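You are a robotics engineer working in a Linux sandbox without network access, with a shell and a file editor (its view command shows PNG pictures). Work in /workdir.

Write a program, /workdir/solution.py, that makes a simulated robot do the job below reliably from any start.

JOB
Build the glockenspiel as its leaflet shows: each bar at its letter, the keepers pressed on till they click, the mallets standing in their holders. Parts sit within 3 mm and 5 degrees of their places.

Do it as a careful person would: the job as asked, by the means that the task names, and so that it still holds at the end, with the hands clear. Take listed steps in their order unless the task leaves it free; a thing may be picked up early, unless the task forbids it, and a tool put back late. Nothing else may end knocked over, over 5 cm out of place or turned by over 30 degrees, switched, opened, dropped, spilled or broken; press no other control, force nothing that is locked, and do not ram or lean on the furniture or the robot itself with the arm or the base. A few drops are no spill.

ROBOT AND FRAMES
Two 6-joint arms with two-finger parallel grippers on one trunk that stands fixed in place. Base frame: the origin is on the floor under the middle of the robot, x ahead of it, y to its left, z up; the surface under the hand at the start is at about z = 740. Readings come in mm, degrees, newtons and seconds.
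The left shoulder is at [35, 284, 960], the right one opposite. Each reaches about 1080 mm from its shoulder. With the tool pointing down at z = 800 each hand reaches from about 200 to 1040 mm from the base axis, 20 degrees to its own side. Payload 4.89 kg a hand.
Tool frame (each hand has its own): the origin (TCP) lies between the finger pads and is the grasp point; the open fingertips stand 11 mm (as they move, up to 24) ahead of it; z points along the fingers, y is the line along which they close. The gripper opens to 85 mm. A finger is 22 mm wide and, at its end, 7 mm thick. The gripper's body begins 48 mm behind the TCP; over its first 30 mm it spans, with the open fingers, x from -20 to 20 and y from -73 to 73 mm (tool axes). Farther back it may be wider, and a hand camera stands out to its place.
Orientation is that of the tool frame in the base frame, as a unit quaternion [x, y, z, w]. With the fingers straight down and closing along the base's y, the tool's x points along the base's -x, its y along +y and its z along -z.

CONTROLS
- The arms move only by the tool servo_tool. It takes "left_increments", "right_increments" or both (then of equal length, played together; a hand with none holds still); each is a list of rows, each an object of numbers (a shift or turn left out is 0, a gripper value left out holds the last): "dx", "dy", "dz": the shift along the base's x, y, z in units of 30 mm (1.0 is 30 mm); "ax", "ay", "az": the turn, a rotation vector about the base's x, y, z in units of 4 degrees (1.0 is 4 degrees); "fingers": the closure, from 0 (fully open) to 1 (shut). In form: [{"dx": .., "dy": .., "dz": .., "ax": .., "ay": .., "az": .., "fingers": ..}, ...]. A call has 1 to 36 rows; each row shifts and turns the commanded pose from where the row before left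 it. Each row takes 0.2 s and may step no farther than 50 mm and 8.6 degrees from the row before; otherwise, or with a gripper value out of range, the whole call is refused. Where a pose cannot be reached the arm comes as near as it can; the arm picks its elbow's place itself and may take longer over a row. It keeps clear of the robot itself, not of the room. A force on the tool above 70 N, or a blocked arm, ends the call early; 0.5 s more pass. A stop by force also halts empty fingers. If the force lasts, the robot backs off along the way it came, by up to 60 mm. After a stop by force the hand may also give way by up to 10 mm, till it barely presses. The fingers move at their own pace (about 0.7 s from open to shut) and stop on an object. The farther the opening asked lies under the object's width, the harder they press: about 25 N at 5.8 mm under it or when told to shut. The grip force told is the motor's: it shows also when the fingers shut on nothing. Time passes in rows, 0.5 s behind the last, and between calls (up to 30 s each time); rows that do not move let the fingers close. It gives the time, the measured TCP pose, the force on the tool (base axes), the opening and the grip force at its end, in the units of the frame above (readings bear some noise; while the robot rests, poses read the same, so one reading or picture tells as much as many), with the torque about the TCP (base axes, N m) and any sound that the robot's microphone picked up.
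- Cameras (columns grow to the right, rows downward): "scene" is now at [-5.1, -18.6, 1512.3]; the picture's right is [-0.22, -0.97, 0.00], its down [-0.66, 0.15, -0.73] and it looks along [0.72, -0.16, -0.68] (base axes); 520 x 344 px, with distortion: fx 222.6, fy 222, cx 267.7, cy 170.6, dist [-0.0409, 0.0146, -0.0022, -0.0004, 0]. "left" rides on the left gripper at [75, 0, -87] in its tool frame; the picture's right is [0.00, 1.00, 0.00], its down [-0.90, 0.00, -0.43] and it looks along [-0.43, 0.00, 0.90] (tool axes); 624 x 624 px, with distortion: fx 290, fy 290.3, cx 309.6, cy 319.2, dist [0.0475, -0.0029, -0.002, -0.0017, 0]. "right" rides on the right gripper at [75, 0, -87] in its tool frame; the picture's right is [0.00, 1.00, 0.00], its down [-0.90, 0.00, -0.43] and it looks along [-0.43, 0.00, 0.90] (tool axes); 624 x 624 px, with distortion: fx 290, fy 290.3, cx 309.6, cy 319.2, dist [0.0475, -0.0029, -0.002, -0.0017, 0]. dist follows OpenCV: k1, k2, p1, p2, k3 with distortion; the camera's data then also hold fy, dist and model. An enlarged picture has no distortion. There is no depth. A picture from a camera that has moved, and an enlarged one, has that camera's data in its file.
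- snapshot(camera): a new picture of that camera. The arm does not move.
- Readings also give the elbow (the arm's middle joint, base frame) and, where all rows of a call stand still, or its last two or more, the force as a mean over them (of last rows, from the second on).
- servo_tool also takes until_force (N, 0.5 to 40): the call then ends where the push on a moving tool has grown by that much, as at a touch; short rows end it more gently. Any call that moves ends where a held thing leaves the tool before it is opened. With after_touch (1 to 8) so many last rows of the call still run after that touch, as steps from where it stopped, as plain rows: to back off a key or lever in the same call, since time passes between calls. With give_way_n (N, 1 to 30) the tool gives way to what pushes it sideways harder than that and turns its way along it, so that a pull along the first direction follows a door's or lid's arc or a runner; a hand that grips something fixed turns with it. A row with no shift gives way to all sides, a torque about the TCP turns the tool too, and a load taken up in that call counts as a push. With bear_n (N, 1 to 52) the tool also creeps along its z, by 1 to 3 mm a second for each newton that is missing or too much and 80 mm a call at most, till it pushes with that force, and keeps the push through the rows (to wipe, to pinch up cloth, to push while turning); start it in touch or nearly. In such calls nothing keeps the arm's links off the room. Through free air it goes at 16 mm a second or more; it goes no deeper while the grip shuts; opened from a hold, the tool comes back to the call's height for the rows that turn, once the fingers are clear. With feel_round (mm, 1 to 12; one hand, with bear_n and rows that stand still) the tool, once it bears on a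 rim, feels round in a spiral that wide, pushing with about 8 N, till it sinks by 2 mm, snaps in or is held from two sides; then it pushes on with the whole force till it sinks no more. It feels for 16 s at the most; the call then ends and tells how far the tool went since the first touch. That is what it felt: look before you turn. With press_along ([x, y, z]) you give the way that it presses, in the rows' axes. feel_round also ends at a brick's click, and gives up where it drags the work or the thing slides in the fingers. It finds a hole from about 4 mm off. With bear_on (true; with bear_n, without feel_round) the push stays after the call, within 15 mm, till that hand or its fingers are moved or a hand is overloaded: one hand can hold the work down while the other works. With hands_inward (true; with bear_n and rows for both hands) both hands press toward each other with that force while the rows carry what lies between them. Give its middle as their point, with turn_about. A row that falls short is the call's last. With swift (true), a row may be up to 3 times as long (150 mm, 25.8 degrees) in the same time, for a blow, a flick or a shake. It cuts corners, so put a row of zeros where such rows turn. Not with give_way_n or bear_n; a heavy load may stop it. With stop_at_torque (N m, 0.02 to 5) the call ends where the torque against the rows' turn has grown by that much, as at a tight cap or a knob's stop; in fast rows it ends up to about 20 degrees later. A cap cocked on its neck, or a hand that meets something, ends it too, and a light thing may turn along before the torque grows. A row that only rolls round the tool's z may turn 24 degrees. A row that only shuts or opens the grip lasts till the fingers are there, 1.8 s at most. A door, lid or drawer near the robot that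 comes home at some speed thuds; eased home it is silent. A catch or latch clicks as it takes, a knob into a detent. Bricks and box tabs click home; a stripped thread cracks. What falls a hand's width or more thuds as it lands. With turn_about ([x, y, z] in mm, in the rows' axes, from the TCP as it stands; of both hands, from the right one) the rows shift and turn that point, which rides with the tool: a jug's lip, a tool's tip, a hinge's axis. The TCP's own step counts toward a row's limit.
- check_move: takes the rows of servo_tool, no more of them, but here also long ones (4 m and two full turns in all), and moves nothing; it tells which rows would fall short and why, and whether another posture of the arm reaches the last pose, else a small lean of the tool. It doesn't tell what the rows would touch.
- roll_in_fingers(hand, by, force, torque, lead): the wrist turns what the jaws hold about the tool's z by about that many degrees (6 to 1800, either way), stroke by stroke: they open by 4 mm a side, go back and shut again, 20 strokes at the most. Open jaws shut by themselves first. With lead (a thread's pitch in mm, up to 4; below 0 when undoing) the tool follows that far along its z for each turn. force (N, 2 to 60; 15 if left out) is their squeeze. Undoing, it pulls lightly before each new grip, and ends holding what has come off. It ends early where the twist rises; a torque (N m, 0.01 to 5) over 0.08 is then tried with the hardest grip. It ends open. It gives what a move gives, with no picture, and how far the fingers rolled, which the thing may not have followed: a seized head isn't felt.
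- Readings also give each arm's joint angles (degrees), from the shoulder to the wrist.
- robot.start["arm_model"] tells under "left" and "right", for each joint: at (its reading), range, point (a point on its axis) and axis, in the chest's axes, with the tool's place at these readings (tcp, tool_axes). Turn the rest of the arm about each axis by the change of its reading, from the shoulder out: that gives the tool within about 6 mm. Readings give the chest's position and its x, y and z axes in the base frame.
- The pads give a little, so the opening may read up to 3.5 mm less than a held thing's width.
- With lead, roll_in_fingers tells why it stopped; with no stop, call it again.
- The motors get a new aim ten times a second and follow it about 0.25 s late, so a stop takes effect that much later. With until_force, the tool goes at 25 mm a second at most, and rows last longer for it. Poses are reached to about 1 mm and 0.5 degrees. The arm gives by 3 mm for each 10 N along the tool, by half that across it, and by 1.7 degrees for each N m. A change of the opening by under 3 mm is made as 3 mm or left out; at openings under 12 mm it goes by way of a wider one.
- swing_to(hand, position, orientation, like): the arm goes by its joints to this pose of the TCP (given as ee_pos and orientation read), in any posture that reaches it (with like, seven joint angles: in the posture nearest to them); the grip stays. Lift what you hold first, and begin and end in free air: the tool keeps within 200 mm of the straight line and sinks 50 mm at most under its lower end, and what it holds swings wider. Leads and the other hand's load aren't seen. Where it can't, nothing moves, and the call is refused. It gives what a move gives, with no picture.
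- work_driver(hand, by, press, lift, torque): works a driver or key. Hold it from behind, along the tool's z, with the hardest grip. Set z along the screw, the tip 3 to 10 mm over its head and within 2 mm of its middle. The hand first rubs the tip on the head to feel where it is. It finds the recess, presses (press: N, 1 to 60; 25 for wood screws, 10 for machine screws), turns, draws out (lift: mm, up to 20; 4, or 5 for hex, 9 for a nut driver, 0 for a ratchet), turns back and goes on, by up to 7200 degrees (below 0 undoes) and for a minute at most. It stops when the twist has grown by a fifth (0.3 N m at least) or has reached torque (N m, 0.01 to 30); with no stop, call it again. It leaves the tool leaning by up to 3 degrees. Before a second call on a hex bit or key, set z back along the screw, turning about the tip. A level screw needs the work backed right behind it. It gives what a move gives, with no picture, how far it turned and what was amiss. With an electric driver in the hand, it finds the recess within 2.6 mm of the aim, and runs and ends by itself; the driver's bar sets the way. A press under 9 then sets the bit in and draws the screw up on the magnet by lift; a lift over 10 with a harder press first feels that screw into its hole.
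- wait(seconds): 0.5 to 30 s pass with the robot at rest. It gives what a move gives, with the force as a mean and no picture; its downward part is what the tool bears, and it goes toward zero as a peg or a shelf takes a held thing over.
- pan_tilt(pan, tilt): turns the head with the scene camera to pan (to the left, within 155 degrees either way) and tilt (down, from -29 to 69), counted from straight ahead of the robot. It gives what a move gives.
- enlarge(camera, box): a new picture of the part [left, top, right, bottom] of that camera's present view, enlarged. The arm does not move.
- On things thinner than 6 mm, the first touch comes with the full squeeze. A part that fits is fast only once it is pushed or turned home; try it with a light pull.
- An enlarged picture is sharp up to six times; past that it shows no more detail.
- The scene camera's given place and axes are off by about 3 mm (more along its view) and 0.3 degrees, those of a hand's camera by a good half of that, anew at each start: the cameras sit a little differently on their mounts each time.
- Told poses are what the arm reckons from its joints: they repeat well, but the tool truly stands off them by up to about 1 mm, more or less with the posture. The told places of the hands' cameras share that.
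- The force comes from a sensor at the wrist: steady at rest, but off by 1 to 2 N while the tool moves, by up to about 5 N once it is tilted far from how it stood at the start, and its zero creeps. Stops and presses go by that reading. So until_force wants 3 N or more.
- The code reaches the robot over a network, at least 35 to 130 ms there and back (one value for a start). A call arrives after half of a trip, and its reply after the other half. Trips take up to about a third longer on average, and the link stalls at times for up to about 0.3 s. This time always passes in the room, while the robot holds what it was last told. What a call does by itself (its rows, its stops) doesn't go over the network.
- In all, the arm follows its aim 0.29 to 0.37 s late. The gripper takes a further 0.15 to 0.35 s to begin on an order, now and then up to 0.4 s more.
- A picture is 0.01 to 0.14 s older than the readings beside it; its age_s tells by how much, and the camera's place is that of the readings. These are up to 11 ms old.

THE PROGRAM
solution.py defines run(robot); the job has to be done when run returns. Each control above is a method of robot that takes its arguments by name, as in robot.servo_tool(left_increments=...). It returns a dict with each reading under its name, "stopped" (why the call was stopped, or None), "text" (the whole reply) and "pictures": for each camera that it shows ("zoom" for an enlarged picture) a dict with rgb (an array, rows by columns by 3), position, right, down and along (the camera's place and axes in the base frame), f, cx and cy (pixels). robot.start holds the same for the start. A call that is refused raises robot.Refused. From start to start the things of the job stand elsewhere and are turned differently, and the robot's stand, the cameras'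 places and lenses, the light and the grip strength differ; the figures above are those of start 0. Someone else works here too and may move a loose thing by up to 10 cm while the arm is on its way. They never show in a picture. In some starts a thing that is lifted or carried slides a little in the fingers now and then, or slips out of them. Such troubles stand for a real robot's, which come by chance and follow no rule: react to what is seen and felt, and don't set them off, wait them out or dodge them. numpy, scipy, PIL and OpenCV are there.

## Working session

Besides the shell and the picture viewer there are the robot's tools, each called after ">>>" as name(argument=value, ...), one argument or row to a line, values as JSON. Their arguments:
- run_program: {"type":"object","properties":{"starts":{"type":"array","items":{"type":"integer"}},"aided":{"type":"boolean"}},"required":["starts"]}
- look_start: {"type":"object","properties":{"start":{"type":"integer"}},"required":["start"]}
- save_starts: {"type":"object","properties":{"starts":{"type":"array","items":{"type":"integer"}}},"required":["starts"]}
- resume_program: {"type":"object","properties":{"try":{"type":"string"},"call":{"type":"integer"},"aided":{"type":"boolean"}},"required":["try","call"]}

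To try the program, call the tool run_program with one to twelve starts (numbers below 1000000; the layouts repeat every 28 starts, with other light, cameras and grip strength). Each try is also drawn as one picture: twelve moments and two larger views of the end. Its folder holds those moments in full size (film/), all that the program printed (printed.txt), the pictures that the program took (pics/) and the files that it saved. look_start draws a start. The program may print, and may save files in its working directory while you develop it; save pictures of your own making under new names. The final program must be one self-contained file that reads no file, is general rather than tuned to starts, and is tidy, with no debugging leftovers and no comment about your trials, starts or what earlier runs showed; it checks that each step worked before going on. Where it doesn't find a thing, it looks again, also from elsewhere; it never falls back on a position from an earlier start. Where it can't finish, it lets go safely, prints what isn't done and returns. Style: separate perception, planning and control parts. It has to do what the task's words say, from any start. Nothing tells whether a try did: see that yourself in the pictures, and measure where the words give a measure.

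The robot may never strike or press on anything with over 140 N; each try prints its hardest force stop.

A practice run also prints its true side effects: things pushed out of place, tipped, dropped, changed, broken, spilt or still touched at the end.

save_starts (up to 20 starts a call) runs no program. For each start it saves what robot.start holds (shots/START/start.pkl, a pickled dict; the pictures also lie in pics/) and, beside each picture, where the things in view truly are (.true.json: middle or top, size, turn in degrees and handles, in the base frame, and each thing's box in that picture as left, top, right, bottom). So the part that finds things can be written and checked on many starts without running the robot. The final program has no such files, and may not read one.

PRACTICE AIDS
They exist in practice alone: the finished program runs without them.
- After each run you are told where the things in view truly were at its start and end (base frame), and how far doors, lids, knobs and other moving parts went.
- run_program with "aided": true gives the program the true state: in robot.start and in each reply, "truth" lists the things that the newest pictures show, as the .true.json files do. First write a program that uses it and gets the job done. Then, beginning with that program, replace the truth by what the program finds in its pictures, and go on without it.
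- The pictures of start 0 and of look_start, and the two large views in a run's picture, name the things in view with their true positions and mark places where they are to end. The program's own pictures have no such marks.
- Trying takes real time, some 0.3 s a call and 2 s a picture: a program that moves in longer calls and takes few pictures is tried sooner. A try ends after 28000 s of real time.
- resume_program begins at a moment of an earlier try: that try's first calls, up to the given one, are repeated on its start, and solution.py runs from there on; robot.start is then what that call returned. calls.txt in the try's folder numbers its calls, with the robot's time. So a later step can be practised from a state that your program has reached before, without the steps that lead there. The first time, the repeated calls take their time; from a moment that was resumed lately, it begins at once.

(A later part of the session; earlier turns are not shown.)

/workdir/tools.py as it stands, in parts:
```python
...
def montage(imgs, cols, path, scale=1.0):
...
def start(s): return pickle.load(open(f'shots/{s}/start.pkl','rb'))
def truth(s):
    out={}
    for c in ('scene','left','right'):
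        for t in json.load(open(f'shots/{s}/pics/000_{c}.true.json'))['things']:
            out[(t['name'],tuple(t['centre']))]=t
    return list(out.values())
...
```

```bash
cd /workdir && grep -v -E "keeper \[(708|668.0, -6|730|651|929)" runs/009_start0/printed.txt | sed 's/(right hand): the force on the tool changed by as much as was asked; the commanded pose now lies on the row.s line, as far along as the tool got//' | head -22 | cut -c1-1500; python3 -c "
from tools import *
log=pickle.load(open('runs/009_start0/log.pkl','rb'))
P=[list(l['pictures'].values())[0] for l in log]
print(len(P))
montage([p['rgb'] for p in P[-7:-6]+P[-4:-3]+P[-2:]],4,'v/a.png',0.75)
"
```

```text
touch 10 [ 923.3 -150.6  825.5] e [ 0.03  0.11 -0.11] F [ 0.9 -0.9  0.9] T [0.13, 0.05, 0.06] gap 12.8 24.6 ["stopped in row 15 "]
   T rubber keeper [933.0, -151.0, 804.0] 2.0 1 [797.0, 811.0]
touch 12 [ 923.5 -150.6  825.5] e [ 0.27  0.   -0.17] F [ 0.9 -1.1  1.1] T [0.15, 0.09, 0.07] gap 12.8 24.8 ["stopped in row 17 "]
   T rubber keeper [933.0, -150.0, 804.0] 2.0 1 [797.0, 811.0]
touch 14 [ 923.5 -150.5  825.4] e [-0.09  0.   -0.14] F [ 1.  -1.   1.2] T [0.16, 0.09, 0.06] gap 12.8 25.2 ["stopped in row 20 "]
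   T rubber keeper [933.0, -151.0, 804.0] 2.0 0 [797.0, 811.0]
touch 16 [ 923.3 -150.6  824. ] e [ 0.05  0.25 -0.22] F [ 1.6 -0.8  1.6] T [0.1, -0.04, 0.02] gap 12.8 25.0 ['heard: snap', "stopped in row 24 "]
   T rubber keeper [933.0, -150.0, 802.0] 2.0 0 [795.0, 809.0]
{'stopped': "stopped in row 24 ", 'text': "t: 202.5\nleft_ee_pos: [581.2, 187.1, 996.4]\nleft_orientation: [0.001, 1.0, -0.001, 0.0]\nleft_ft_force: [-0.1, 0.7, -0.3]\nleft_ft_torque: [-0.12, -0.01, -0.01]\nleft_finger_gap: 85.1\nleft_gripper_force: 0.0\nleft_joint angles: [10.5, 11.9, 0.0, 98.6, 110.5, 89.9, 10.3]\nleft_elbow: [145.2, 396.9, 1376.1]\nright_ee_pos: [923.3, -150.6, 824.0]\nright_orientation: [0.002, 0.976, 0.001, 0.219]\nright_ft_force: [1.6, -0.8, 1.6]\nright_ft_torque: [0.1, -0.04, 0.02]\nright_finger_gap: 12.8\nright_gripper_force: 25.0\nright_joint angles: [9.9, 57.7, 0.0, 60.7, 143.4, 94.1, 9.3]\nright_elbow: [413.0, -351.0, 1186.7]\nright joints allow a turn about the tool's z of: [160.0, -180.0]\nchest position: [0.0, 0.0, 959.9]\nchest axes: [[1.0, 0.0, 0.0001], [0.0, 1.0, 0.0], [-0.0001, 0.0, 1.0]]\nhead pan, tilt: [-12.9, 42.8]\nheard: snap\nstopped in row 24 (right hand): the force on the tool changed by as much as was asked; the commanded pose now lies on the row's line, as far along as the tool got", 't': 202.5, 'left_ee_pos': [581.2, 187.1, 996.4], 'left_orientation': [0.001, 1.0, -0.001, 0.0], 'left_ft_force': [-0.1, 0.7, -0.3], 'left_ft_torque': [-0.12, -0.01, -0.01], 'left_finger_gap': 85.1, 'left_gripper_force': 0.0, 'left_joint angles': [10.5, 11.9, 0.0, 98.6, 110.5, 89.9, 10.3], 'left_elbow': [145.2, 396.9, 1376.1], 'right_ee_pos': [923.3, -150.6, 824.0], 'right_orientation': [0.002, 0.976, 0.001, 0.219], 'right_ft_force': [1.6, -0.8, 1.6],
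rows [ 923.7 -150.8  824.3] e [ 0.05  0.47 -0.22] F [ 0.7 -1.  -4.8] T [0.08, 0.13, 0.1] gap 12.8 24.7 []
rows [ 923.8 -150.8  824. ] e [ 0.05  0.36 -0.22] F [ 0.6 -0.9 -1. ] T [0.1, 0.08, 0.05] gap 12.8 24.7 []
grip [ 923.8 -150.8  823.3] e [ 0.16  0.36 -0.2 ] F [ 0.8 -1.  -0.1] T [0.14, 0.11, 0.06] gap 25.3 0.1 []
go [ 923.4 -150.8  873.3] e [ 0.16  0.36 -0.2 ] F [ 0.3 -1.6 -0.8] T [0.22, -0.01, 0.07] gap 25.3 0.1 []
   T rubber keeper [933.0, -151.0, 802.0] 1.0 0 [795.0, 809.0]
go [ 921.6 -228.   872.7] e [-0.21  0.55 -0.15] F [ 0.8 -0.8 -0.1] T [0.11, 0.11, 0.03] gap 0.0 19.4 []
go [ 921.7 -227.8  843.3] e [-0.21  0.55 -0.15] F [ 0.4 -0.3 -0.2] T [0.04, 0.04, 0.01] gap 0.0 19.9 []
touch [ 921.9 -227.6  834.4] e [-0.21  0.55 -0.15] F [ 0.4 -0.6  0.9] T [0.08, 0.04, 0.03] gap 0.0 15.1 ["stopped in row 23 "]
rows [ 921.6 -227.2  832.6] e [ 0.02 -0.39 -0.11] F [-5.  -0.7 29.2] T [0.14, 0.15, 0.05] gap 0.0 14.7 ['heard: snap']
   T rubber keeper [933.0, -151.0, 802.0] 1.0 0 [795.0, 809.0]
go [ 921.4 -227.4  863.8] e [-0.09  0.66 -0.13] F [ 0.3 -0.8 -0.9] T [0.1, 0.01, 0.02] gap 0.0 19.6 []
   T rubber keeper [933.0, -151.0, 802.0] 1.0 0 [795.0, 809.0]
   T rubber keeper [930.0, -227.0, 802.0] -90.0 0 [795.0, 809.0]
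12
```

View /workdir/v/a.png

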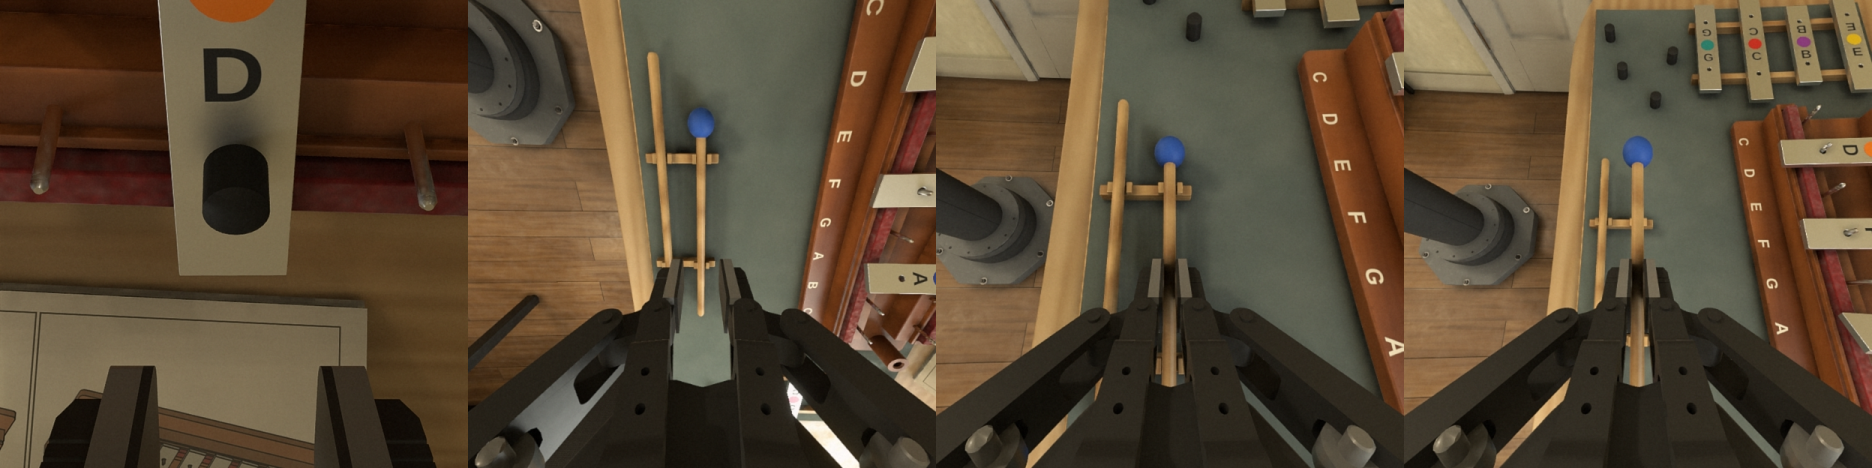

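```bash
cd /workdir; ls -la; ls runs; cat tools.py; cat lib1.py
```

```text
total 64
drwxr-xr-x  7 agent agent 4096 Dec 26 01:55 .
drwxr-xr-x 22 root  root  4096 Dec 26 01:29 ..
-rw-r--r--  1 agent agent 2795 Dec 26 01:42 ba1.py
-rw-r--r--  1 agent agent 1290 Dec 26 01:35 lib0.py
-rw-r--r--  1 agent agent 2561 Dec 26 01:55 lib1.py
-rw-r--r--  1 agent agent 1420 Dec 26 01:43 m2.py
-rw-r--r--  1 agent agent  340 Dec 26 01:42 m3.py
-rw-r--r--  1 agent agent  325 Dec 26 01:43 m4.py
-rw-r--r--  1 agent agent 1678 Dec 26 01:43 m5.py
drwxr-xr-x  2 agent agent 4096 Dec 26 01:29 pics
drwxr-xr-x  9 agent agent 4096 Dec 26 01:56 runs
drwxr-xr-x 30 agent agent 4096 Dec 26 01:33 shots
-rw-r--r--  1 agent agent 3762 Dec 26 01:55 solution.py
drwxr-xr-x  3 agent agent 4096 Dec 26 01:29 start0
-rw-r--r--  1 agent agent 3098 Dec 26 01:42 tools.py
drwxr-xr-x  2 agent agent 4096 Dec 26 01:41 v
003_start0
004_start0
005_start0
006_start0
007_start0
008_start0
009_start0
import pickle, json, numpy as np, cv2, glob, os
from PIL import Image
def montage(imgs, cols, path, scale=1.0):
    imgs=[cv2.resize(np.ascontiguousarray(i),None,fx=scale,fy=scale,interpolation=cv2.INTER_AREA if scale<1 else cv2.INTER_CUBIC) for i in imgs]
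    h=max(i.shape[0] for i in imgs); w=max(i.shape[1] for i in imgs)
    rows=(len(imgs)+cols-1)//cols
    M=np.zeros((rows*h,cols*w,3),np.uint8)
    for k,i in enumerate(imgs):
        if i.ndim==2: i=np.dstack([i]*3)
        M[k//cols*h:k//cols*h+i.shape[0],k%cols*w:k%cols*w+i.shape[1]]=i
    Image.fromarray(M).save(path)
def start(s): return pickle.load(open(f'shots/{s}/start.pkl','rb'))
def truth(s):
    out={}
    for c in ('scene','left','right'):
        for t in json.load(open(f'shots/{s}/pics/000_{c}.true.json'))['things']:
            out[(t['name'],tuple(t['centre']))]=t
    return list(out.values())
def loadpic(run,n):
    f=glob.glob(f'{run}/pics/{n:03d}_*.png')[0] if isinstance(n,int) else f'{run}/pics/{n}.png'
    d=json.load(open(f[:-4]+'.json')); d['rgb']=np.array(Image.open(f))[:,:,:3]
    return d
def proj(p,X):
    X=np.asarray(X,float); d=X-np.array(p['position'])
    z=d@np.array(p['along']); x=d@np.array(p['right'])/z; y=d@np.array(p['down'])/z
    if 'dist' in p:
        k1,k2,p1,p2,k3=p['dist']; r2=x*x+y*y; g=1+k1*r2+k2*r2*r2+k3*r2**3
        x,y=x*g+2*p1*x*y+p2*(r2+2*x*x), y*g+p1*(r2+2*y*y)+2*p2*x*y
    return np.stack([p['f']*x+p['cx'],p.get('fy',p['f'])*y+p['cy']],-1)-0.5
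def ortho(p,x0,x1,y0,y1,z,s=4):
    xs=np.arange(x1,x0,-1/s); ys=np.arange(y1,y0,-1/s)
    X=np.stack(np.broadcast_arrays(xs[:,None],ys[None,:],z),-1)
    uv=proj(p,X).astype(np.float32)
    return cv2.remap(p['rgb'],uv[...,0],uv[...,1],cv2.INTER_CUBIC)
def ray(p,uv):
    uv=np.asarray(uv,float)+0.5
    x=(uv[...,0]-p['cx'])/p['f']; y=(uv[...,1]-p['cy'])/p.get('fy',p['f'])
    if 'dist' in p:
        q=cv2.undistortPoints(np.stack([x,y],-1).reshape(-1,1,2),np.eye(3),np.array(p['dist'],float)).reshape(x.shape+(2,)); x,y=q[...,0],q[...,1]
    d=x[...,None]*np.array(p['right'])+y[...,None]*np.array(p['down'])+np.array(p['along'])
    return d/np.linalg.norm(d,axis=-1,keepdims=True)
def onplane(p,uv,z):
    d=ray(p,uv); o=np.array(p['position']); return o+d*((z-o[2])/d[...,2])[...,None]
def tri(pairs):
    A=np.zeros((3,3)); b=np.zeros(3)
    for p,uv in pairs:
        d=ray(p,uv); M=np.eye(3)-np.outer(d,d); A+=M; b+=M@np.array(p['position'])
    X=np.linalg.solve(A,b)
    return X,[round(float(np.linalg.norm(np.cross(ray(p,uv),X-np.array(p['position'])))),2) for p,uv in pairs]
def grid(o,x1,y1,s,step=10,org=(0,0)):
    o=o.copy()
    for x in np.arange(np.floor((x1-org[0])/step)*step,x1-org[0]-o.shape[0]/s,-step):
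        r=int(round((x1-org[0]-x)*s)); o[r:r+1,::4]=(0,255,255); cv2.putText(o,'%g'%x,(0,r-2),0,0.4,(255,255,0),1)
    for y in np.arange(np.floor((y1-org[1])/step)*step,y1-org[1]-o.shape[1]/s,-step):
        c=int(round((y1-org[1]-y)*s)); o[::4,c:c+1]=(0,255,255); cv2.putText(o,'%g'%y,(c+2,10),0,0.4,(255,255,0),1)
    return o
np.set_printoptions(precision=2,suppress=True,linewidth=200)
import numpy as np, pickle
from scipy.spatial.transform import Rotation as R
np.set_printoptions(precision=2,suppress=True,linewidth=200)
DOWN=R.from_quat([0,1,0,0])
def ori(yaw=0,pitch=0,roll=0):
    return R.from_euler('z',yaw,degrees=True)*R.from_euler('x',roll,degrees=True)*R.from_euler('y',pitch,degrees=True)*DOWN
LOG=[]
class Arm:
    def __init__(s,robot,hand):
        s.robot=robot; s.h=hand; s.st=robot.start; s.sync()
    @property
    def pos(s): return np.array(s.st[s.h+'_ee_pos'])
    @property
    def rot(s): return R.from_quat(s.st[s.h+'_orientation'])
    @property
    def F(s): return np.array(s.st[s.h+'_ft_force'])
    def sync(s): s.cp=s.pos; s.cr=s.rot
    def say(s,tag):
        t=s.st['text'].split('\n')
        extra=[l for l in t if not l.startswith(('t:','left','right_','chest','head','right joints'))]
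        print(tag,s.pos,'e',np.degrees((s.rot*s.cr.inv()).as_rotvec()),'F',s.F,'T',s.st[s.h+'_ft_torque'],'gap',s.st[s.h+'_finger_gap'],s.st[s.h+'_gripper_force'],extra)
    def rows(s,rows,tag='rows',**kw):
        s.st=s.robot.servo_tool(**{s.h+'_increments':rows},**kw)
        for r in rows:
            s.cp=s.cp+30*np.array([r.get(k,0) for k in ('dx','dy','dz')])
            s.cr=R.from_rotvec(np.radians(4*np.array([r.get(k,0) for k in ('ax','ay','az')])))*s.cr
        if s.st['stopped'] or np.linalg.norm(s.cp-s.pos)>2.5 or 'bear_n' in kw: s.cp=s.pos
        else: s.cp=s.cp+0.3*(s.pos-s.cp)
        s.say(tag)
    def go(s,pos,rot=None,step=40,gap=None,tag='go',**kw):
        d=np.array(pos,float)-s.cp
        rv=np.degrees((rot*s.cr.inv()).as_rotvec()) if rot is not None else np.zeros(3)
        n=int(max(1,np.ceil(np.linalg.norm(d)/step),np.ceil(np.linalg.norm(rv)/8))); n=min(n,36)
        row=dict(dx=d[0]/n/30,dy=d[1]/n/30,dz=d[2]/n/30,ax=rv[0]/n/4,ay=rv[1]/n/4,az=rv[2]/n/4)
        if gap is not None: row['fingers']=1-gap/85
        s.rows([row]*n,tag,**kw)
    def tip(s,p,rot,ahead=24.3,**kw):
        s.go(np.array(p,float)-rot.apply([0,0,ahead]),rot,**kw)
    def by(s,d,**kw): s.go(s.cp+np.array(d,float),**kw)
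    def grip(s,gap): s.rows([{'fingers':1-gap/85}],'grip')
    def snap(s):
        r=s.robot.snapshot(camera=s.h); LOG.append(r); return r
    def zoom(s,box):
        r=s.robot.enlarge(camera=s.h,box=box); LOG.append(r); return r
def truth(r,*names):
    for t in r.get('truth',[]):
        if any(n in t['name'] for n in names): print('   T',t['name'],t['centre'],t['yaw'],t['tilt'],t['foot_top_z'])
O=np.array([891.8,-246.5,760.85])
LEN=160*2**(-np.array([0,2,4,5,7,9,11,12])/24)
```

```bash
cd /workdir; cat ba1.py; cat solution.py | tail -60; ls shots/0 shots/0/pics; cat shots/0/pics/000_scene.true.json | head -c 3000
```

```text
from tools import *
from scipy.optimize import least_squares
from scipy.spatial.transform import Rotation as R
log=pickle.load(open('runs/005_start0/log.pkl','rb'))
P=[list(l['pictures'].values())[0] for l in log[:41]]
def letters(p,z=761):
    s=6; x0,x1,y0,y1=790,835,-400,-90
    o=ortho(p,x0,x1,y0,y1,z,s).astype(np.float32)
    valid=ortho(dict(p,rgb=np.full(p['rgb'].shape,255,np.uint8)),x0,x1,y0,y1,z,s)[...,0]>250
    g=o[...,1]
    bg=cv2.medianBlur(g.astype(np.uint8),101).astype(np.float32)
    m=(g-bg>45).astype(np.uint8)
    n,lab,st,c=cv2.connectedComponentsWithStats(m)
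    out={}
    for i in range(1,n):
        x,y,w,h,a=st[i]
        if not(8.5<h/s<12.5 and 6.5<w/s<12): continue
        if y<8 or x<8 or not valid[y-8:y+h+8,x-8:x+w+8].all(): continue
        mm=cv2.dilate((lab==i).astype(np.uint8),np.ones((11,11)))>0
        wt=np.clip(g-bg-8,0,None)*mm
        yy,xx=np.nonzero(mm); W=wt[yy,xx]
        X=x1-(yy@W/W.sum())/s; Y=y1-(xx@W/W.sum())/s
        k=int(round((-113-Y)/38))
        if 0<=k<8 and abs(X-803-2.1*k)<4: out[k]=proj(p,[X,Y,z])
    return out
obs=[letters(p) for p in P]
print([len(o) for o in obs])
def corr(p,c):
    A=np.array([p['right'],p['down'],p['along']]).T
    U,_,V=np.linalg.svd(A); A=U@V
    A2=A@R.from_rotvec(np.radians(c[3:6])).as_matrix()
    return dict(p,position=np.array(p['position'])+A@c[:3],right=A2[:,0],down=A2[:,1],along=A2[:,2])
def res(x):
    c=x[:6]; L=x[6:30].reshape(8,3); r=[]
    for p,o in zip(P,obs):
        q=corr(p,c)
        for k,uv in o.items():
            r+=list((proj(q,L[k])*1.0+(x[30:32] if 'dist' in p else 0)-uv)/p['f']*np.linalg.norm(L[k]-q['position']))
    return np.array(r)
x0=np.r_[np.zeros(6),np.array([[815,-113-38*k,758] for k in range(8)]).ravel(),0,0]
s=least_squares(res,x0,loss='soft_l1',f_scale=0.3)
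np.set_printoptions(precision=2,suppress=True,linewidth=200)
print(s.x[:6]); print(s.x[6:30].reshape(8,3),s.x[30:]); print(np.std(s.fun),np.median(abs(s.fun)))
i=0
for p,o in zip(P,obs):
    n=len(o); r=s.fun[i:i+2*n].reshape(-1,2); i+=2*n
    if n: print(int(p['f']),p['position'],n,r.mean(0),r.std(0))
pickle.dump(([corr(p,s.x[:6]) for p in P],obs,s.x),open('v/ba1.pkl','wb'))
# per-picture refinement
L=s.x[6:30].reshape(8,3); Q=[]
for i,(p,o) in enumerate(zip(P,obs)):
    q=corr(p,s.x[:6])
    grp=[j for j in range(len(P)) if np.linalg.norm(P[j]['position']-p['position'])<0.5]
    def rr(t):
        r=list(t*0.1)
        for j in grp:
            qq=corr(P[j],s.x[:6]); qq['position']=qq['position']+t
            for k,uv in obs[j].items(): r+=list((proj(qq,L[k])-uv)/qq['f']*180*(2 if qq['f']>300 else 1))
        return r
    t=least_squares(rr,np.zeros(3),loss='soft_l1',f_scale=0.2).x
    q['position']=q['position']+t; Q.append(q)
pickle.dump((Q,L),open('v/ba1.pkl','wb'))
    def rot(s): return R.from_quat(s.st[s.h+'_orientation'])
    @property
    def F(s): return np.array(s.st[s.h+'_ft_force'])
    def sync(s): s.cp=s.pos; s.cr=s.rot
    def say(s,tag):
        t=s.st['text'].split('\n')
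        extra=[l for l in t if not l.startswith(('t:','left','right_','chest','head','right joints'))]
        print(tag,s.pos,'e',np.degrees((s.rot*s.cr.inv()).as_rotvec()),'F',s.F,'T',s.st[s.h+'_ft_torque'],'gap',s.st[s.h+'_finger_gap'],s.st[s.h+'_gripper_force'],extra)
    def rows(s,rows,tag='rows',**kw):
        s.st=s.robot.servo_tool(**{s.h+'_increments':rows},**kw)
        for r in rows:
            s.cp=s.cp+30*np.array([r.get(k,0) for k in ('dx','dy','dz')])
            s.cr=R.from_rotvec(np.radians(4*np.array([r.get(k,0) for k in ('ax','ay','az')])))*s.cr
        if s.st['stopped'] or np.linalg.norm(s.cp-s.pos)>2.5 or 'bear_n' in kw: s.cp=s.pos
        else: s.cp=s.cp+0.3*(s.pos-s.cp)
        s.say(tag)
    def go(s,pos,rot=None,step=40,gap=None,tag='go',**kw):
        d=np.array(pos,float)-s.cp
        rv=np.degrees((rot*s.cr.inv()).as_rotvec()) if rot is not None else np.zeros(3)
        n=int(max(1,np.ceil(np.linalg.norm(d)/step),np.ceil(np.linalg.norm(rv)/8))); n=min(n,36)
        row=dict(dx=d[0]/n/30,dy=d[1]/n/30,dz=d[2]/n/30,ax=rv[0]/n/4,ay=rv[1]/n/4,az=rv[2]/n/4)
        if gap is not None: row['fingers']=1-gap/85
        s.rows([row]*n,tag,**kw)
    def tip(s,p,rot,ahead=24.3,**kw):
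        s.go(np.array(p,float)-rot.apply([0,0,ahead]),rot,**kw)
    def by(s,d,**kw): s.go(s.cp+np.array(d,float),**kw)
    def grip(s,gap): s.rows([{'fingers':1-gap/85}],'grip')
    def snap(s):
        r=s.robot.snapshot(camera=s.h); LOG.append(r); return r
    def zoom(s,box):
        r=s.robot.enlarge(camera=s.h,box=box); LOG.append(r); return r
def truth(r,*names):
    for t in r.get('truth',[]):
        if any(n in t['name'] for n in names): print('   T',t['name'],t['centre'],t['yaw'],t['tilt'],t['foot_top_z'])
O=np.array([891.8,-246.5,760.85])
LEN=160*2**(-np.array([0,2,4,5,7,9,11,12])/24)
def run(robot):
    a=Arm(robot,'right')
    for f in (10,12,14,16,19,22,26,30):
        z=a.pos[2]
        a.by([0,0,-15],step=0.5,until_force=f,tag='touch %d'%f); truth(a.snap(),'keeper')
        if z-a.pos[2]>1: print(a.st); break
    a.rows([{'dz':0.5/30}]*6+[{}]*2); a.rows([{'dz':-0.5/30}]*6+[{}]*2)
    a.grip(25); a.by([0,0,50],step=15); truth(a.snap(),'keeper'); a.zoom([230,220,390,380])
    # press F keeper with closed fingers, leaning
    r0=ori(0,-20); k=3
    p=np.array([O[0]+0.276*LEN[k],O[1]+133-38*k,830])
    a.tip(p+[0,0,20],r0,gap=0); a.tip(p+[0,0,-10],r0)
    a.by([0,0,-15],step=0.5,until_force=4,tag='touch')
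    a.rows([{}]*10,bear_n=30,press_along=[0,0,-1]); truth(a.snap(),'keeper')
    a.by([0,0,50],step=15); truth(a.snap(),'keeper')
    # mallet 1: centre 687,-275 head at +y (y=-177)
    a.tip([690,-260,860],ori(90,0),gap=22)
    r0=ori(-90,-40)
    a.tip([690,-260,860],ori(0,0)); a.tip([687.8,-262,850],ori(-90,0)); a.snap()
    r0=ori(-90,40); print(r0.apply([0,0,1]))
    a.tip([687.8,-262,800],r0); a.snap()
    a.tip([687.8,-262,760],r0,step=10); a.grip(0); a.snap()
    a.by([0,0,70],step=15); truth(a.snap(),'mallet')
    pickle.dump(LOG,open('log.pkl','wb'))
shots/0:
pics
start.pkl

shots/0/pics:
000_left.json
000_left.png
000_left.true.json
000_right.json
000_right.png
000_right.true.json
000_scene.json
000_scene.png
000_scene.true.json
{"time_s": 0.0, "things": [{"name": "felt strip", "centre": [763.0, -264.0, 753.0], "size": [300.0, 10.0, 10.0], "yaw": -90.0, "tilt": 0, "foot_top_z": [748.0, 758.0], "box": [252, 168, 311, 180]}, {"name": "mallet", "centre": [652.0, -243.0, 761.0], "size": [22.0, 22.0, 218.0], "yaw": 0.0, "tilt": 90, "foot_top_z": [747.0, 774.0], "box": [261, 183, 307, 194]}, {"name": "felt strip", "centre": [726.0, -264.0, 753.0], "size": [300.0, 10.0, 10.0], "yaw": -90.0, "tilt": 0, "foot_top_z": [748.0, 758.0], "box": [253, 173, 314, 185]}, {"name": "mallet", "centre": [687.0, -275.0, 761.0], "size": [22.0, 22.0, 218.0], "yaw": 180.0, "tilt": 90, "foot_top_z": [747.0, 774.0], "box": [266, 179, 311, 188]}, {"name": "low c note bar", "centre": [829.0, 23.0, 758.0], "size": [25.0, 160.0, 5.0], "yaw": 0.0, "tilt": 0, "foot_top_z": [756.0, 761.0], "box": [206, 169, 239, 177]}, {"name": "d note bar", "centre": [886.0, -551.0, 758.0], "size": [25.0, 151.0, 5.0], "yaw": 0.0, "tilt": 0, "foot_top_z": [756.0, 761.0], "box": [313, 147, 340, 154]}, {"name": "e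 note bar", "centre": [943.0, 23.0, 758.0], "size": [25.0, 143.0, 5.0], "yaw": 0.0, "tilt": 0, "foot_top_z": [756.0, 761.0], "box": [207, 155, 234, 162]}, {"name": "f note bar", "centre": [772.0, -551.0, 758.0], "size": [25.0, 138.0, 5.0], "yaw": 0.0, "tilt": 0, "foot_top_z": [756.0, 761.0], "box": [321, 160, 348, 167]}, {"name": "g note bar", "centre": [772.0, 23.0, 758.0], "size": [25.0, 131.0, 5.0], "yaw": 0.0, "tilt": 0, "foot_top_z": [756.0, 761.0], "box": [210, 177, 238, 185]}, {"name": "a note bar", "centre": [943.0, -551.0, 758.0], "size": [25.0, 123.0, 5.0], "yaw": 0.0, "tilt": 0, "foot_top_z": [756.0, 761.0], "box": [311, 142, 333, 148]}, {"name": "b note bar", "centre": [886.0, 23.0, 758.0], "size": [25.0, 116.0, 5.0], "yaw": 0.0, "tilt": 0, "foot_top_z": [756.0, 761.0], "box": [211, 162, 234, 169]}, {"name": "high c note bar", "centre": [829.0, -551.0, 758.0], "size": [25.0, 113.0, 5.0], "yaw": 0.0, "tilt": 0, "foot_top_z": [756.0, 761.0], "box": [320, 154, 341, 160]}, {"name": "rubber keeper", "centre": [708.0, -49.0, 755.0], "size": [13.0, 13.0, 14.0], "yaw": -90.0, "tilt": 0, "foot_top_z": [748.0, 762.0]}, {"name": "rubber keeper", "centre": [731.0, -452.0, 755.0], "size": [13.0, 13.0, 14.0], "yaw": 2.0, "tilt": 0, "foot_top_z": [748.0, 762.0]}, {"name": "rubber keeper", "centre": [668.0, -6.0, 755.0], "size": [13.0, 13.0, 14.0], "yaw": -90.0, "tilt": 0, "foot_top_z": [748.0, 762.0]}, {"name": "rubber keeper", "centre": [668.0, -522.0, 755.0], "size": [13.0, 13.0, 14.0], "yaw": -90.0, "tilt": 0, "foot_top_z": [748.0, 762.0]}]}
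```

View /workdir/start0/pics/000_scene.png

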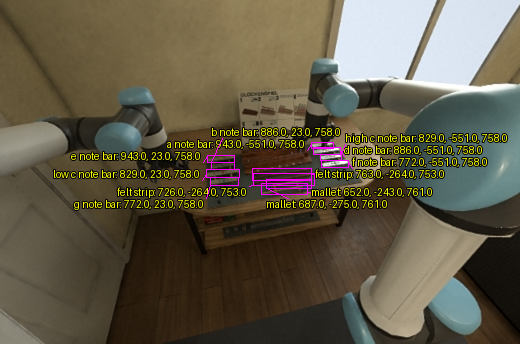

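```bash
cd /workdir; ls v; ls runs/005_start0 runs/005_start0/pics | head -80; python3 -c "
from tools import *
s=start(0)
print(s.keys()); print(s['text']); print(s['arm_model'])
print({k:(v if k!='rgb' else v.shape) for k,v in s['pictures']['left'].items()})
"
```

```text
a.png
b.png
ba1.pkl
c.png
runs/005_start0:
calls.txt
film
film.png
log.pkl
pics
printed.txt
solution.py

runs/005_start0/pics:
000_left.json
000_left.png
000_right.json
000_right.png
000_scene.json
000_scene.png
002_right.json
002_right.png
004_right.json
004_right.png
005_zoom.json
005_zoom.png
008_right.json
008_right.png
009_zoom.json
009_zoom.png
011_right.json
011_right.png
012_zoom.json
012_zoom.png
014_right.json
014_right.png
015_zoom.json
015_zoom.png
018_right.json
018_right.png
019_zoom.json
019_zoom.png
021_right.json
021_right.png
022_zoom.json
022_zoom.png
024_right.json
024_right.png
025_zoom.json
025_zoom.png
028_right.json
028_right.png
029_zoom.json
029_zoom.png
031_right.json
031_right.png
032_zoom.json
032_zoom.png
034_right.json
034_right.png
035_zoom.json
035_zoom.png
037_right.json
037_right.png
038_zoom.json
038_zoom.png
041_right.json
041_right.png
042_zoom.json
042_zoom.png
046_right.json
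046_right.png
047_zoom.json
047_zoom.png
049_right.json
049_right.png
050_zoom.json
050_zoom.png
052_right.json
052_right.png
053_zoom.json
053_zoom.png
056_right.json
056_right.png
dict_keys(['stopped', 'text', 't', 'left_ee_pos', 'left_orientation', 'left_ft_force', 'left_ft_torque', 'left_finger_gap', 'left_gripper_force', 'left_joint angles', 'left_elbow', 'right_ee_pos', 'right_orientation', 'right_ft_force', 'right_ft_torque', 'right_finger_gap', 'right_gripper_force', 'right_joint angles', 'right_elbow', 'chest position', 'chest axes', 'head pan, tilt', 'pictures', 'arm_model'])
t: 0.0
left_ee_pos: [581.2, 186.4, 996.3]
left_orientation: [0.001, 1.0, -0.001, 0.0]
left_ft_force: [0.0, 0.0, 0.0]
left_ft_torque: [0.0, 0.0, 0.0]
left_finger_gap: 85.1
left_gripper_force: 0.1
left_joint angles: [10.5, 12.0, 0.0, 98.6, 110.5, 89.9, 10.4]
left_elbow: [145.2, 396.9, 1376.1]
right_ee_pos: [598.6, -318.0, 1025.5]
right_orientation: [0.001, 1.0, 0.0, 0.0]
right_ft_force: [0.0, 0.0, 0.0]
right_ft_torque: [0.0, 0.0, 0.0]
right_finger_gap: 85.1
right_gripper_force: 0.1
right_joint angles: [-3.4, 7.7, 0.0, 99.2, 106.8, 90.0, -3.4]
right_elbow: [116.9, -415.7, 1381.0]
chest position: [0.0, 0.0, 959.9]
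chest axes: [[1.0, -0.0004, 0.0], [0.0004, 1.0, 0.0], [0.0, 0.0, 1.0]]
head pan, tilt: [-12.9, 42.8]
{'left': {'at': [10.51, 11.96, 0.0, 98.57, 110.5, 89.93, 10.39], 'range': [[-170.0, 170.0], [-95.0, 112.0], [0.0, 0.0], [2.0, 164.0], [-66.0, 273.0], [-170.0, 170.0], [-175.0, 175.0]], 'point': [[60.0, 420.0, 0.0], [34.8, 284.3, 0.0], [34.8, 284.3, 0.0], [145.3, 397.1, 415.8], [506.3, 330.1, 278.3], [483.1, 205.3, 278.3], [581.4, 186.9, 178.3]], 'axis': [[0.0, 0.0, -1.0], [0.1823, 0.9832, 0.0], [0.0, 0.0, 0.0], [0.1823, 0.9832, 0.0], [-0.1823, -0.9832, 0.0], [0.9832, -0.1823, -0.0005], [0.0007, 0.0011, 1.0]], 'slides': [False, False, False, False, False, False, False], 'tcp': [581.2, 186.8, 36.2], 'tool_axes': [[-1.0, 0.002, 0.0007], [0.002, 1.0, -0.0011], [-0.0007, -0.0011, -1.0]]}, 'right': {'at': [-3.4, 7.66, 0.0, 99.2, 106.85, 90.01, -3.37], 'range': [[-170.0, 170.0], [-95.0, 112.0], [0.0, 0.0], [2.0, 164.0], [-66.0, 273.0], [-170.0, 170.0], [-175.0, 175.0]], 'point': [[60.0, -420.0, 0.0], [68.2, -282.2, 0.0], [68.2, -282.2, 0.0], [117.0, -416.4, 421.2], [491.5, -438.6, 307.5], [499.0, -311.8, 307.5], [598.8, -317.8, 207.5]], 'axis': [[0.0, 0.0, 1.0], [0.0593, 0.9982, 0.0], [0.0, 0.0, 0.0], [0.0593, 0.9982, 0.0], [-0.0593, -0.9982, 0.0], [-0.9982, 0.0593, 0.0002], [-0.0002, -0.0001, -1.0]], 'slides': [False, False, False, False, False, False, False], 'tcp': [598.8, -317.8, 65.5], 'tool_axes': [[-1.0, 0.0005, 0.0002], [0.0005, 1.0, -0.0001], [-0.0002, -0.0001, -1.0]]}}
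{'position': array([ 507. ,  187.9, 1083.9]), 'right': array([0., 1., 0.]), 'down': array([ 0.9 , -0.  ,  0.43]), 'along': array([ 0.43, -0.  , -0.9 ]), 'f': 290.0, 'cx': 309.6, 'cy': 319.2, 'fy': 290.3, 'dist': array([ 0.05, -0.  , -0.  , -0.  ,  0.  ]), 'model': 'radial', 'age_s': 0.116, 'rgb': (624, 624, 3)}
```

```bash
cd /workdir; python3 -c "
from tools import *
ims=[]
for s in (0,5,9,13,18,22):
    st=start(s)
    ims+= [st['pictures']['left']['rgb'],st['pictures']['right']['rgb']]
montage(ims,4,'v/a.png',0.75)
for s in range(28):
    st=start(s); t=truth(s)
    f=[x for x in t if x['name']=='felt strip']
    print(s,st['left_ee_pos'],st['right_ee_pos'],st['chest position'],st['head pan, tilt'],[x['centre'] for x in f])
"
```

```text
0 [581.2, 186.4, 996.3] [598.6, -318.0, 1025.5] [0.0, 0.0, 959.9] [-12.9, 42.8] [[763.0, -264.0, 753.0], [726.0, -264.0, 753.0]]
1 [526.3, 194.1, 1061.3] [575.9, -320.9, 1046.0] [0.0, -0.2, 960.1] [-13.5, 43.6] [[763.0, -214.0, 753.0], [726.0, -214.0, 753.0]]
2 [649.7, 302.0, 1083.3] [634.9, -263.3, 1077.2] [0.3, 0.1, 959.9] [-2.3, 43.8] [[763.0, -114.0, 753.0], [726.0, -114.0, 753.0]]
3 [722.7, 351.4, 997.2] [522.0, -203.3, 1100.7] [-0.1, -0.0, 960.1] [-9.9, 43.2] [[763.0, -214.0, 753.0], [726.0, -214.0, 753.0]]
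4 [532.7, 174.1, 1027.2] [575.6, -327.8, 1087.1] [-0.1, 0.1, 960.1] [-13.8, 42.8] [[763.0, -264.0, 753.0], [726.0, -264.0, 753.0]]
5 [521.9, 204.7, 1097.1] [583.6, -280.1, 1012.7] [0.1, 0.0, 960.0] [0.8, 32.8] [[813.0, -164.0, 753.0], [776.0, -164.0, 753.0]]
6 [504.0, 245.7, 1086.1] [673.0, -220.2, 996.8] [0.0, -0.1, 959.8] [-26.3, 42.1] [[763.0, -164.0, 753.0], [726.0, -164.0, 753.0]]
7 [661.1, 245.0, 1046.3] [503.5, -246.4, 1082.6] [-0.1, 0.1, 959.9] [-16.9, 46.2] [[763.0, -214.0, 753.0], [726.0, -214.0, 753.0]]
8 [624.3, 446.1, 1064.1] [541.3, -146.1, 1011.7] [-0.1, -0.0, 960.1] [-5.5, 42.7] [[813.0, -64.0, 753.0], [776.0, -64.0, 753.0]]
9 [691.3, 225.9, 1001.2] [660.1, -363.5, 1095.7] [-0.1, -0.0, 960.0] [-15.0, 43.9] [[763.0, -264.0, 753.0], [726.0, -264.0, 753.0]]
10 [535.7, 280.6, 1017.7] [543.5, -136.5, 1036.2] [-0.0, -0.1, 959.9] [-7.9, 43.7] [[763.0, -114.0, 753.0], [726.0, -114.0, 753.0]]
11 [525.4, 195.4, 1101.6] [523.9, -197.7, 1089.2] [-0.0, 0.2, 960.1] [-17.3, 43.1] [[813.0, -214.0, 753.0], [776.0, -214.0, 753.0]]
12 [573.0, 180.8, 993.6] [662.2, -391.4, 1076.8] [0.1, -0.0, 959.9] [-14.7, 41.2] [[813.0, -264.0, 753.0], [776.0, -264.0, 753.0]]
13 [663.8, 331.8, 1032.7] [601.0, -164.0, 1009.6] [-0.0, -0.0, 959.9] [0.5, 41.8] [[813.0, -64.0, 753.0], [776.0, -64.0, 753.0]]
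14 [669.3, 368.7, 1028.2] [532.1, -176.9, 1047.8] [-0.1, -0.0, 959.9] [-6.4, 41.2] [[813.0, -114.0, 753.0], [776.0, -114.0, 753.0]]
15 [664.9, 308.0, 1069.7] [545.7, -268.0, 1067.7] [-0.0, -0.1, 960.0] [-14.4, 42.7] [[813.0, -214.0, 753.0], [776.0, -214.0, 753.0]]
16 [579.0, 260.3, 1099.5] [523.7, -199.8, 1038.6] [0.1, 0.1, 959.8] [-1.7, 44.0] [[813.0, -114.0, 753.0], [776.0, -114.0, 753.0]]
17 [558.7, 214.3, 1100.6] [586.2, -201.4, 1091.3] [-0.0, 0.1, 959.9] [-6.2, 41.6] [[813.0, -114.0, 753.0], [776.0, -114.0, 753.0]]
18 [639.1, 260.9, 1012.9] [707.6, -340.0, 997.7] [0.1, 0.0, 960.1] [-16.2, 36.2] [[810.0, -237.0, 753.0], [776.0, -214.0, 753.0]]
19 [639.9, 265.1, 1016.3] [541.4, -144.5, 1097.4] [-0.0, 0.0, 960.0] [-4.5, 43.1] [[762.0, -134.0, 753.0], [726.0, -114.0, 753.0]]
20 [632.0, 287.3, 1052.8] [656.7, -248.2, 1088.7] [-0.1, -0.0, 960.0] [-11.1, 44.6] [[763.0, -114.0, 753.0], [726.0, -114.0, 753.0]]
21 [679.6, 219.3, 1022.1] [514.9, -317.3, 1069.5] [0.1, -0.2, 960.1] [-14.9, 41.5] [[813.0, -264.0, 753.0], [776.0, -264.0, 753.0]]
22 [608.3, 262.6, 1041.7] [654.4, -266.7, 1028.2] [0.1, 0.2, 960.0] [-14.2, 43.9] [[763.0, -214.0, 753.0], [726.0, -214.0, 753.0]]
23 [690.3, 262.8, 1009.9] [576.3, -208.9, 1088.4] [-0.1, 0.1, 960.1] [-10.3, 41.0] [[813.0, -214.0, 753.0], [776.0, -214.0, 753.0]]
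24 [631.3, 288.0, 1026.5] [625.9, -225.1, 1089.6] [-0.0, 0.2, 960.0] [-4.5, 42.0] [[813.0, -114.0, 753.0], [776.0, -114.0, 753.0]]
25 [638.2, 268.2, 1063.5] [690.1, -386.8, 1043.9] [0.1, -0.0, 959.9] [-11.5, 42.9] [[763.0, -214.0, 753.0], [726.0, -214.0, 753.0]]
26 [684.8, 383.3, 1059.6] [627.8, -187.9, 1088.5] [-0.0, 0.1, 959.9] [-15.0, 44.8] [[813.0, -164.0, 753.0], [776.0, -164.0, 753.0]]
27 [539.9, 151.1, 1029.6] [614.5, -302.4, 1102.0] [0.1, -0.1, 960.1] [-18.9, 43.9] [[763.0, -264.0, 753.0], [726.0, -264.0, 753.0]]
```

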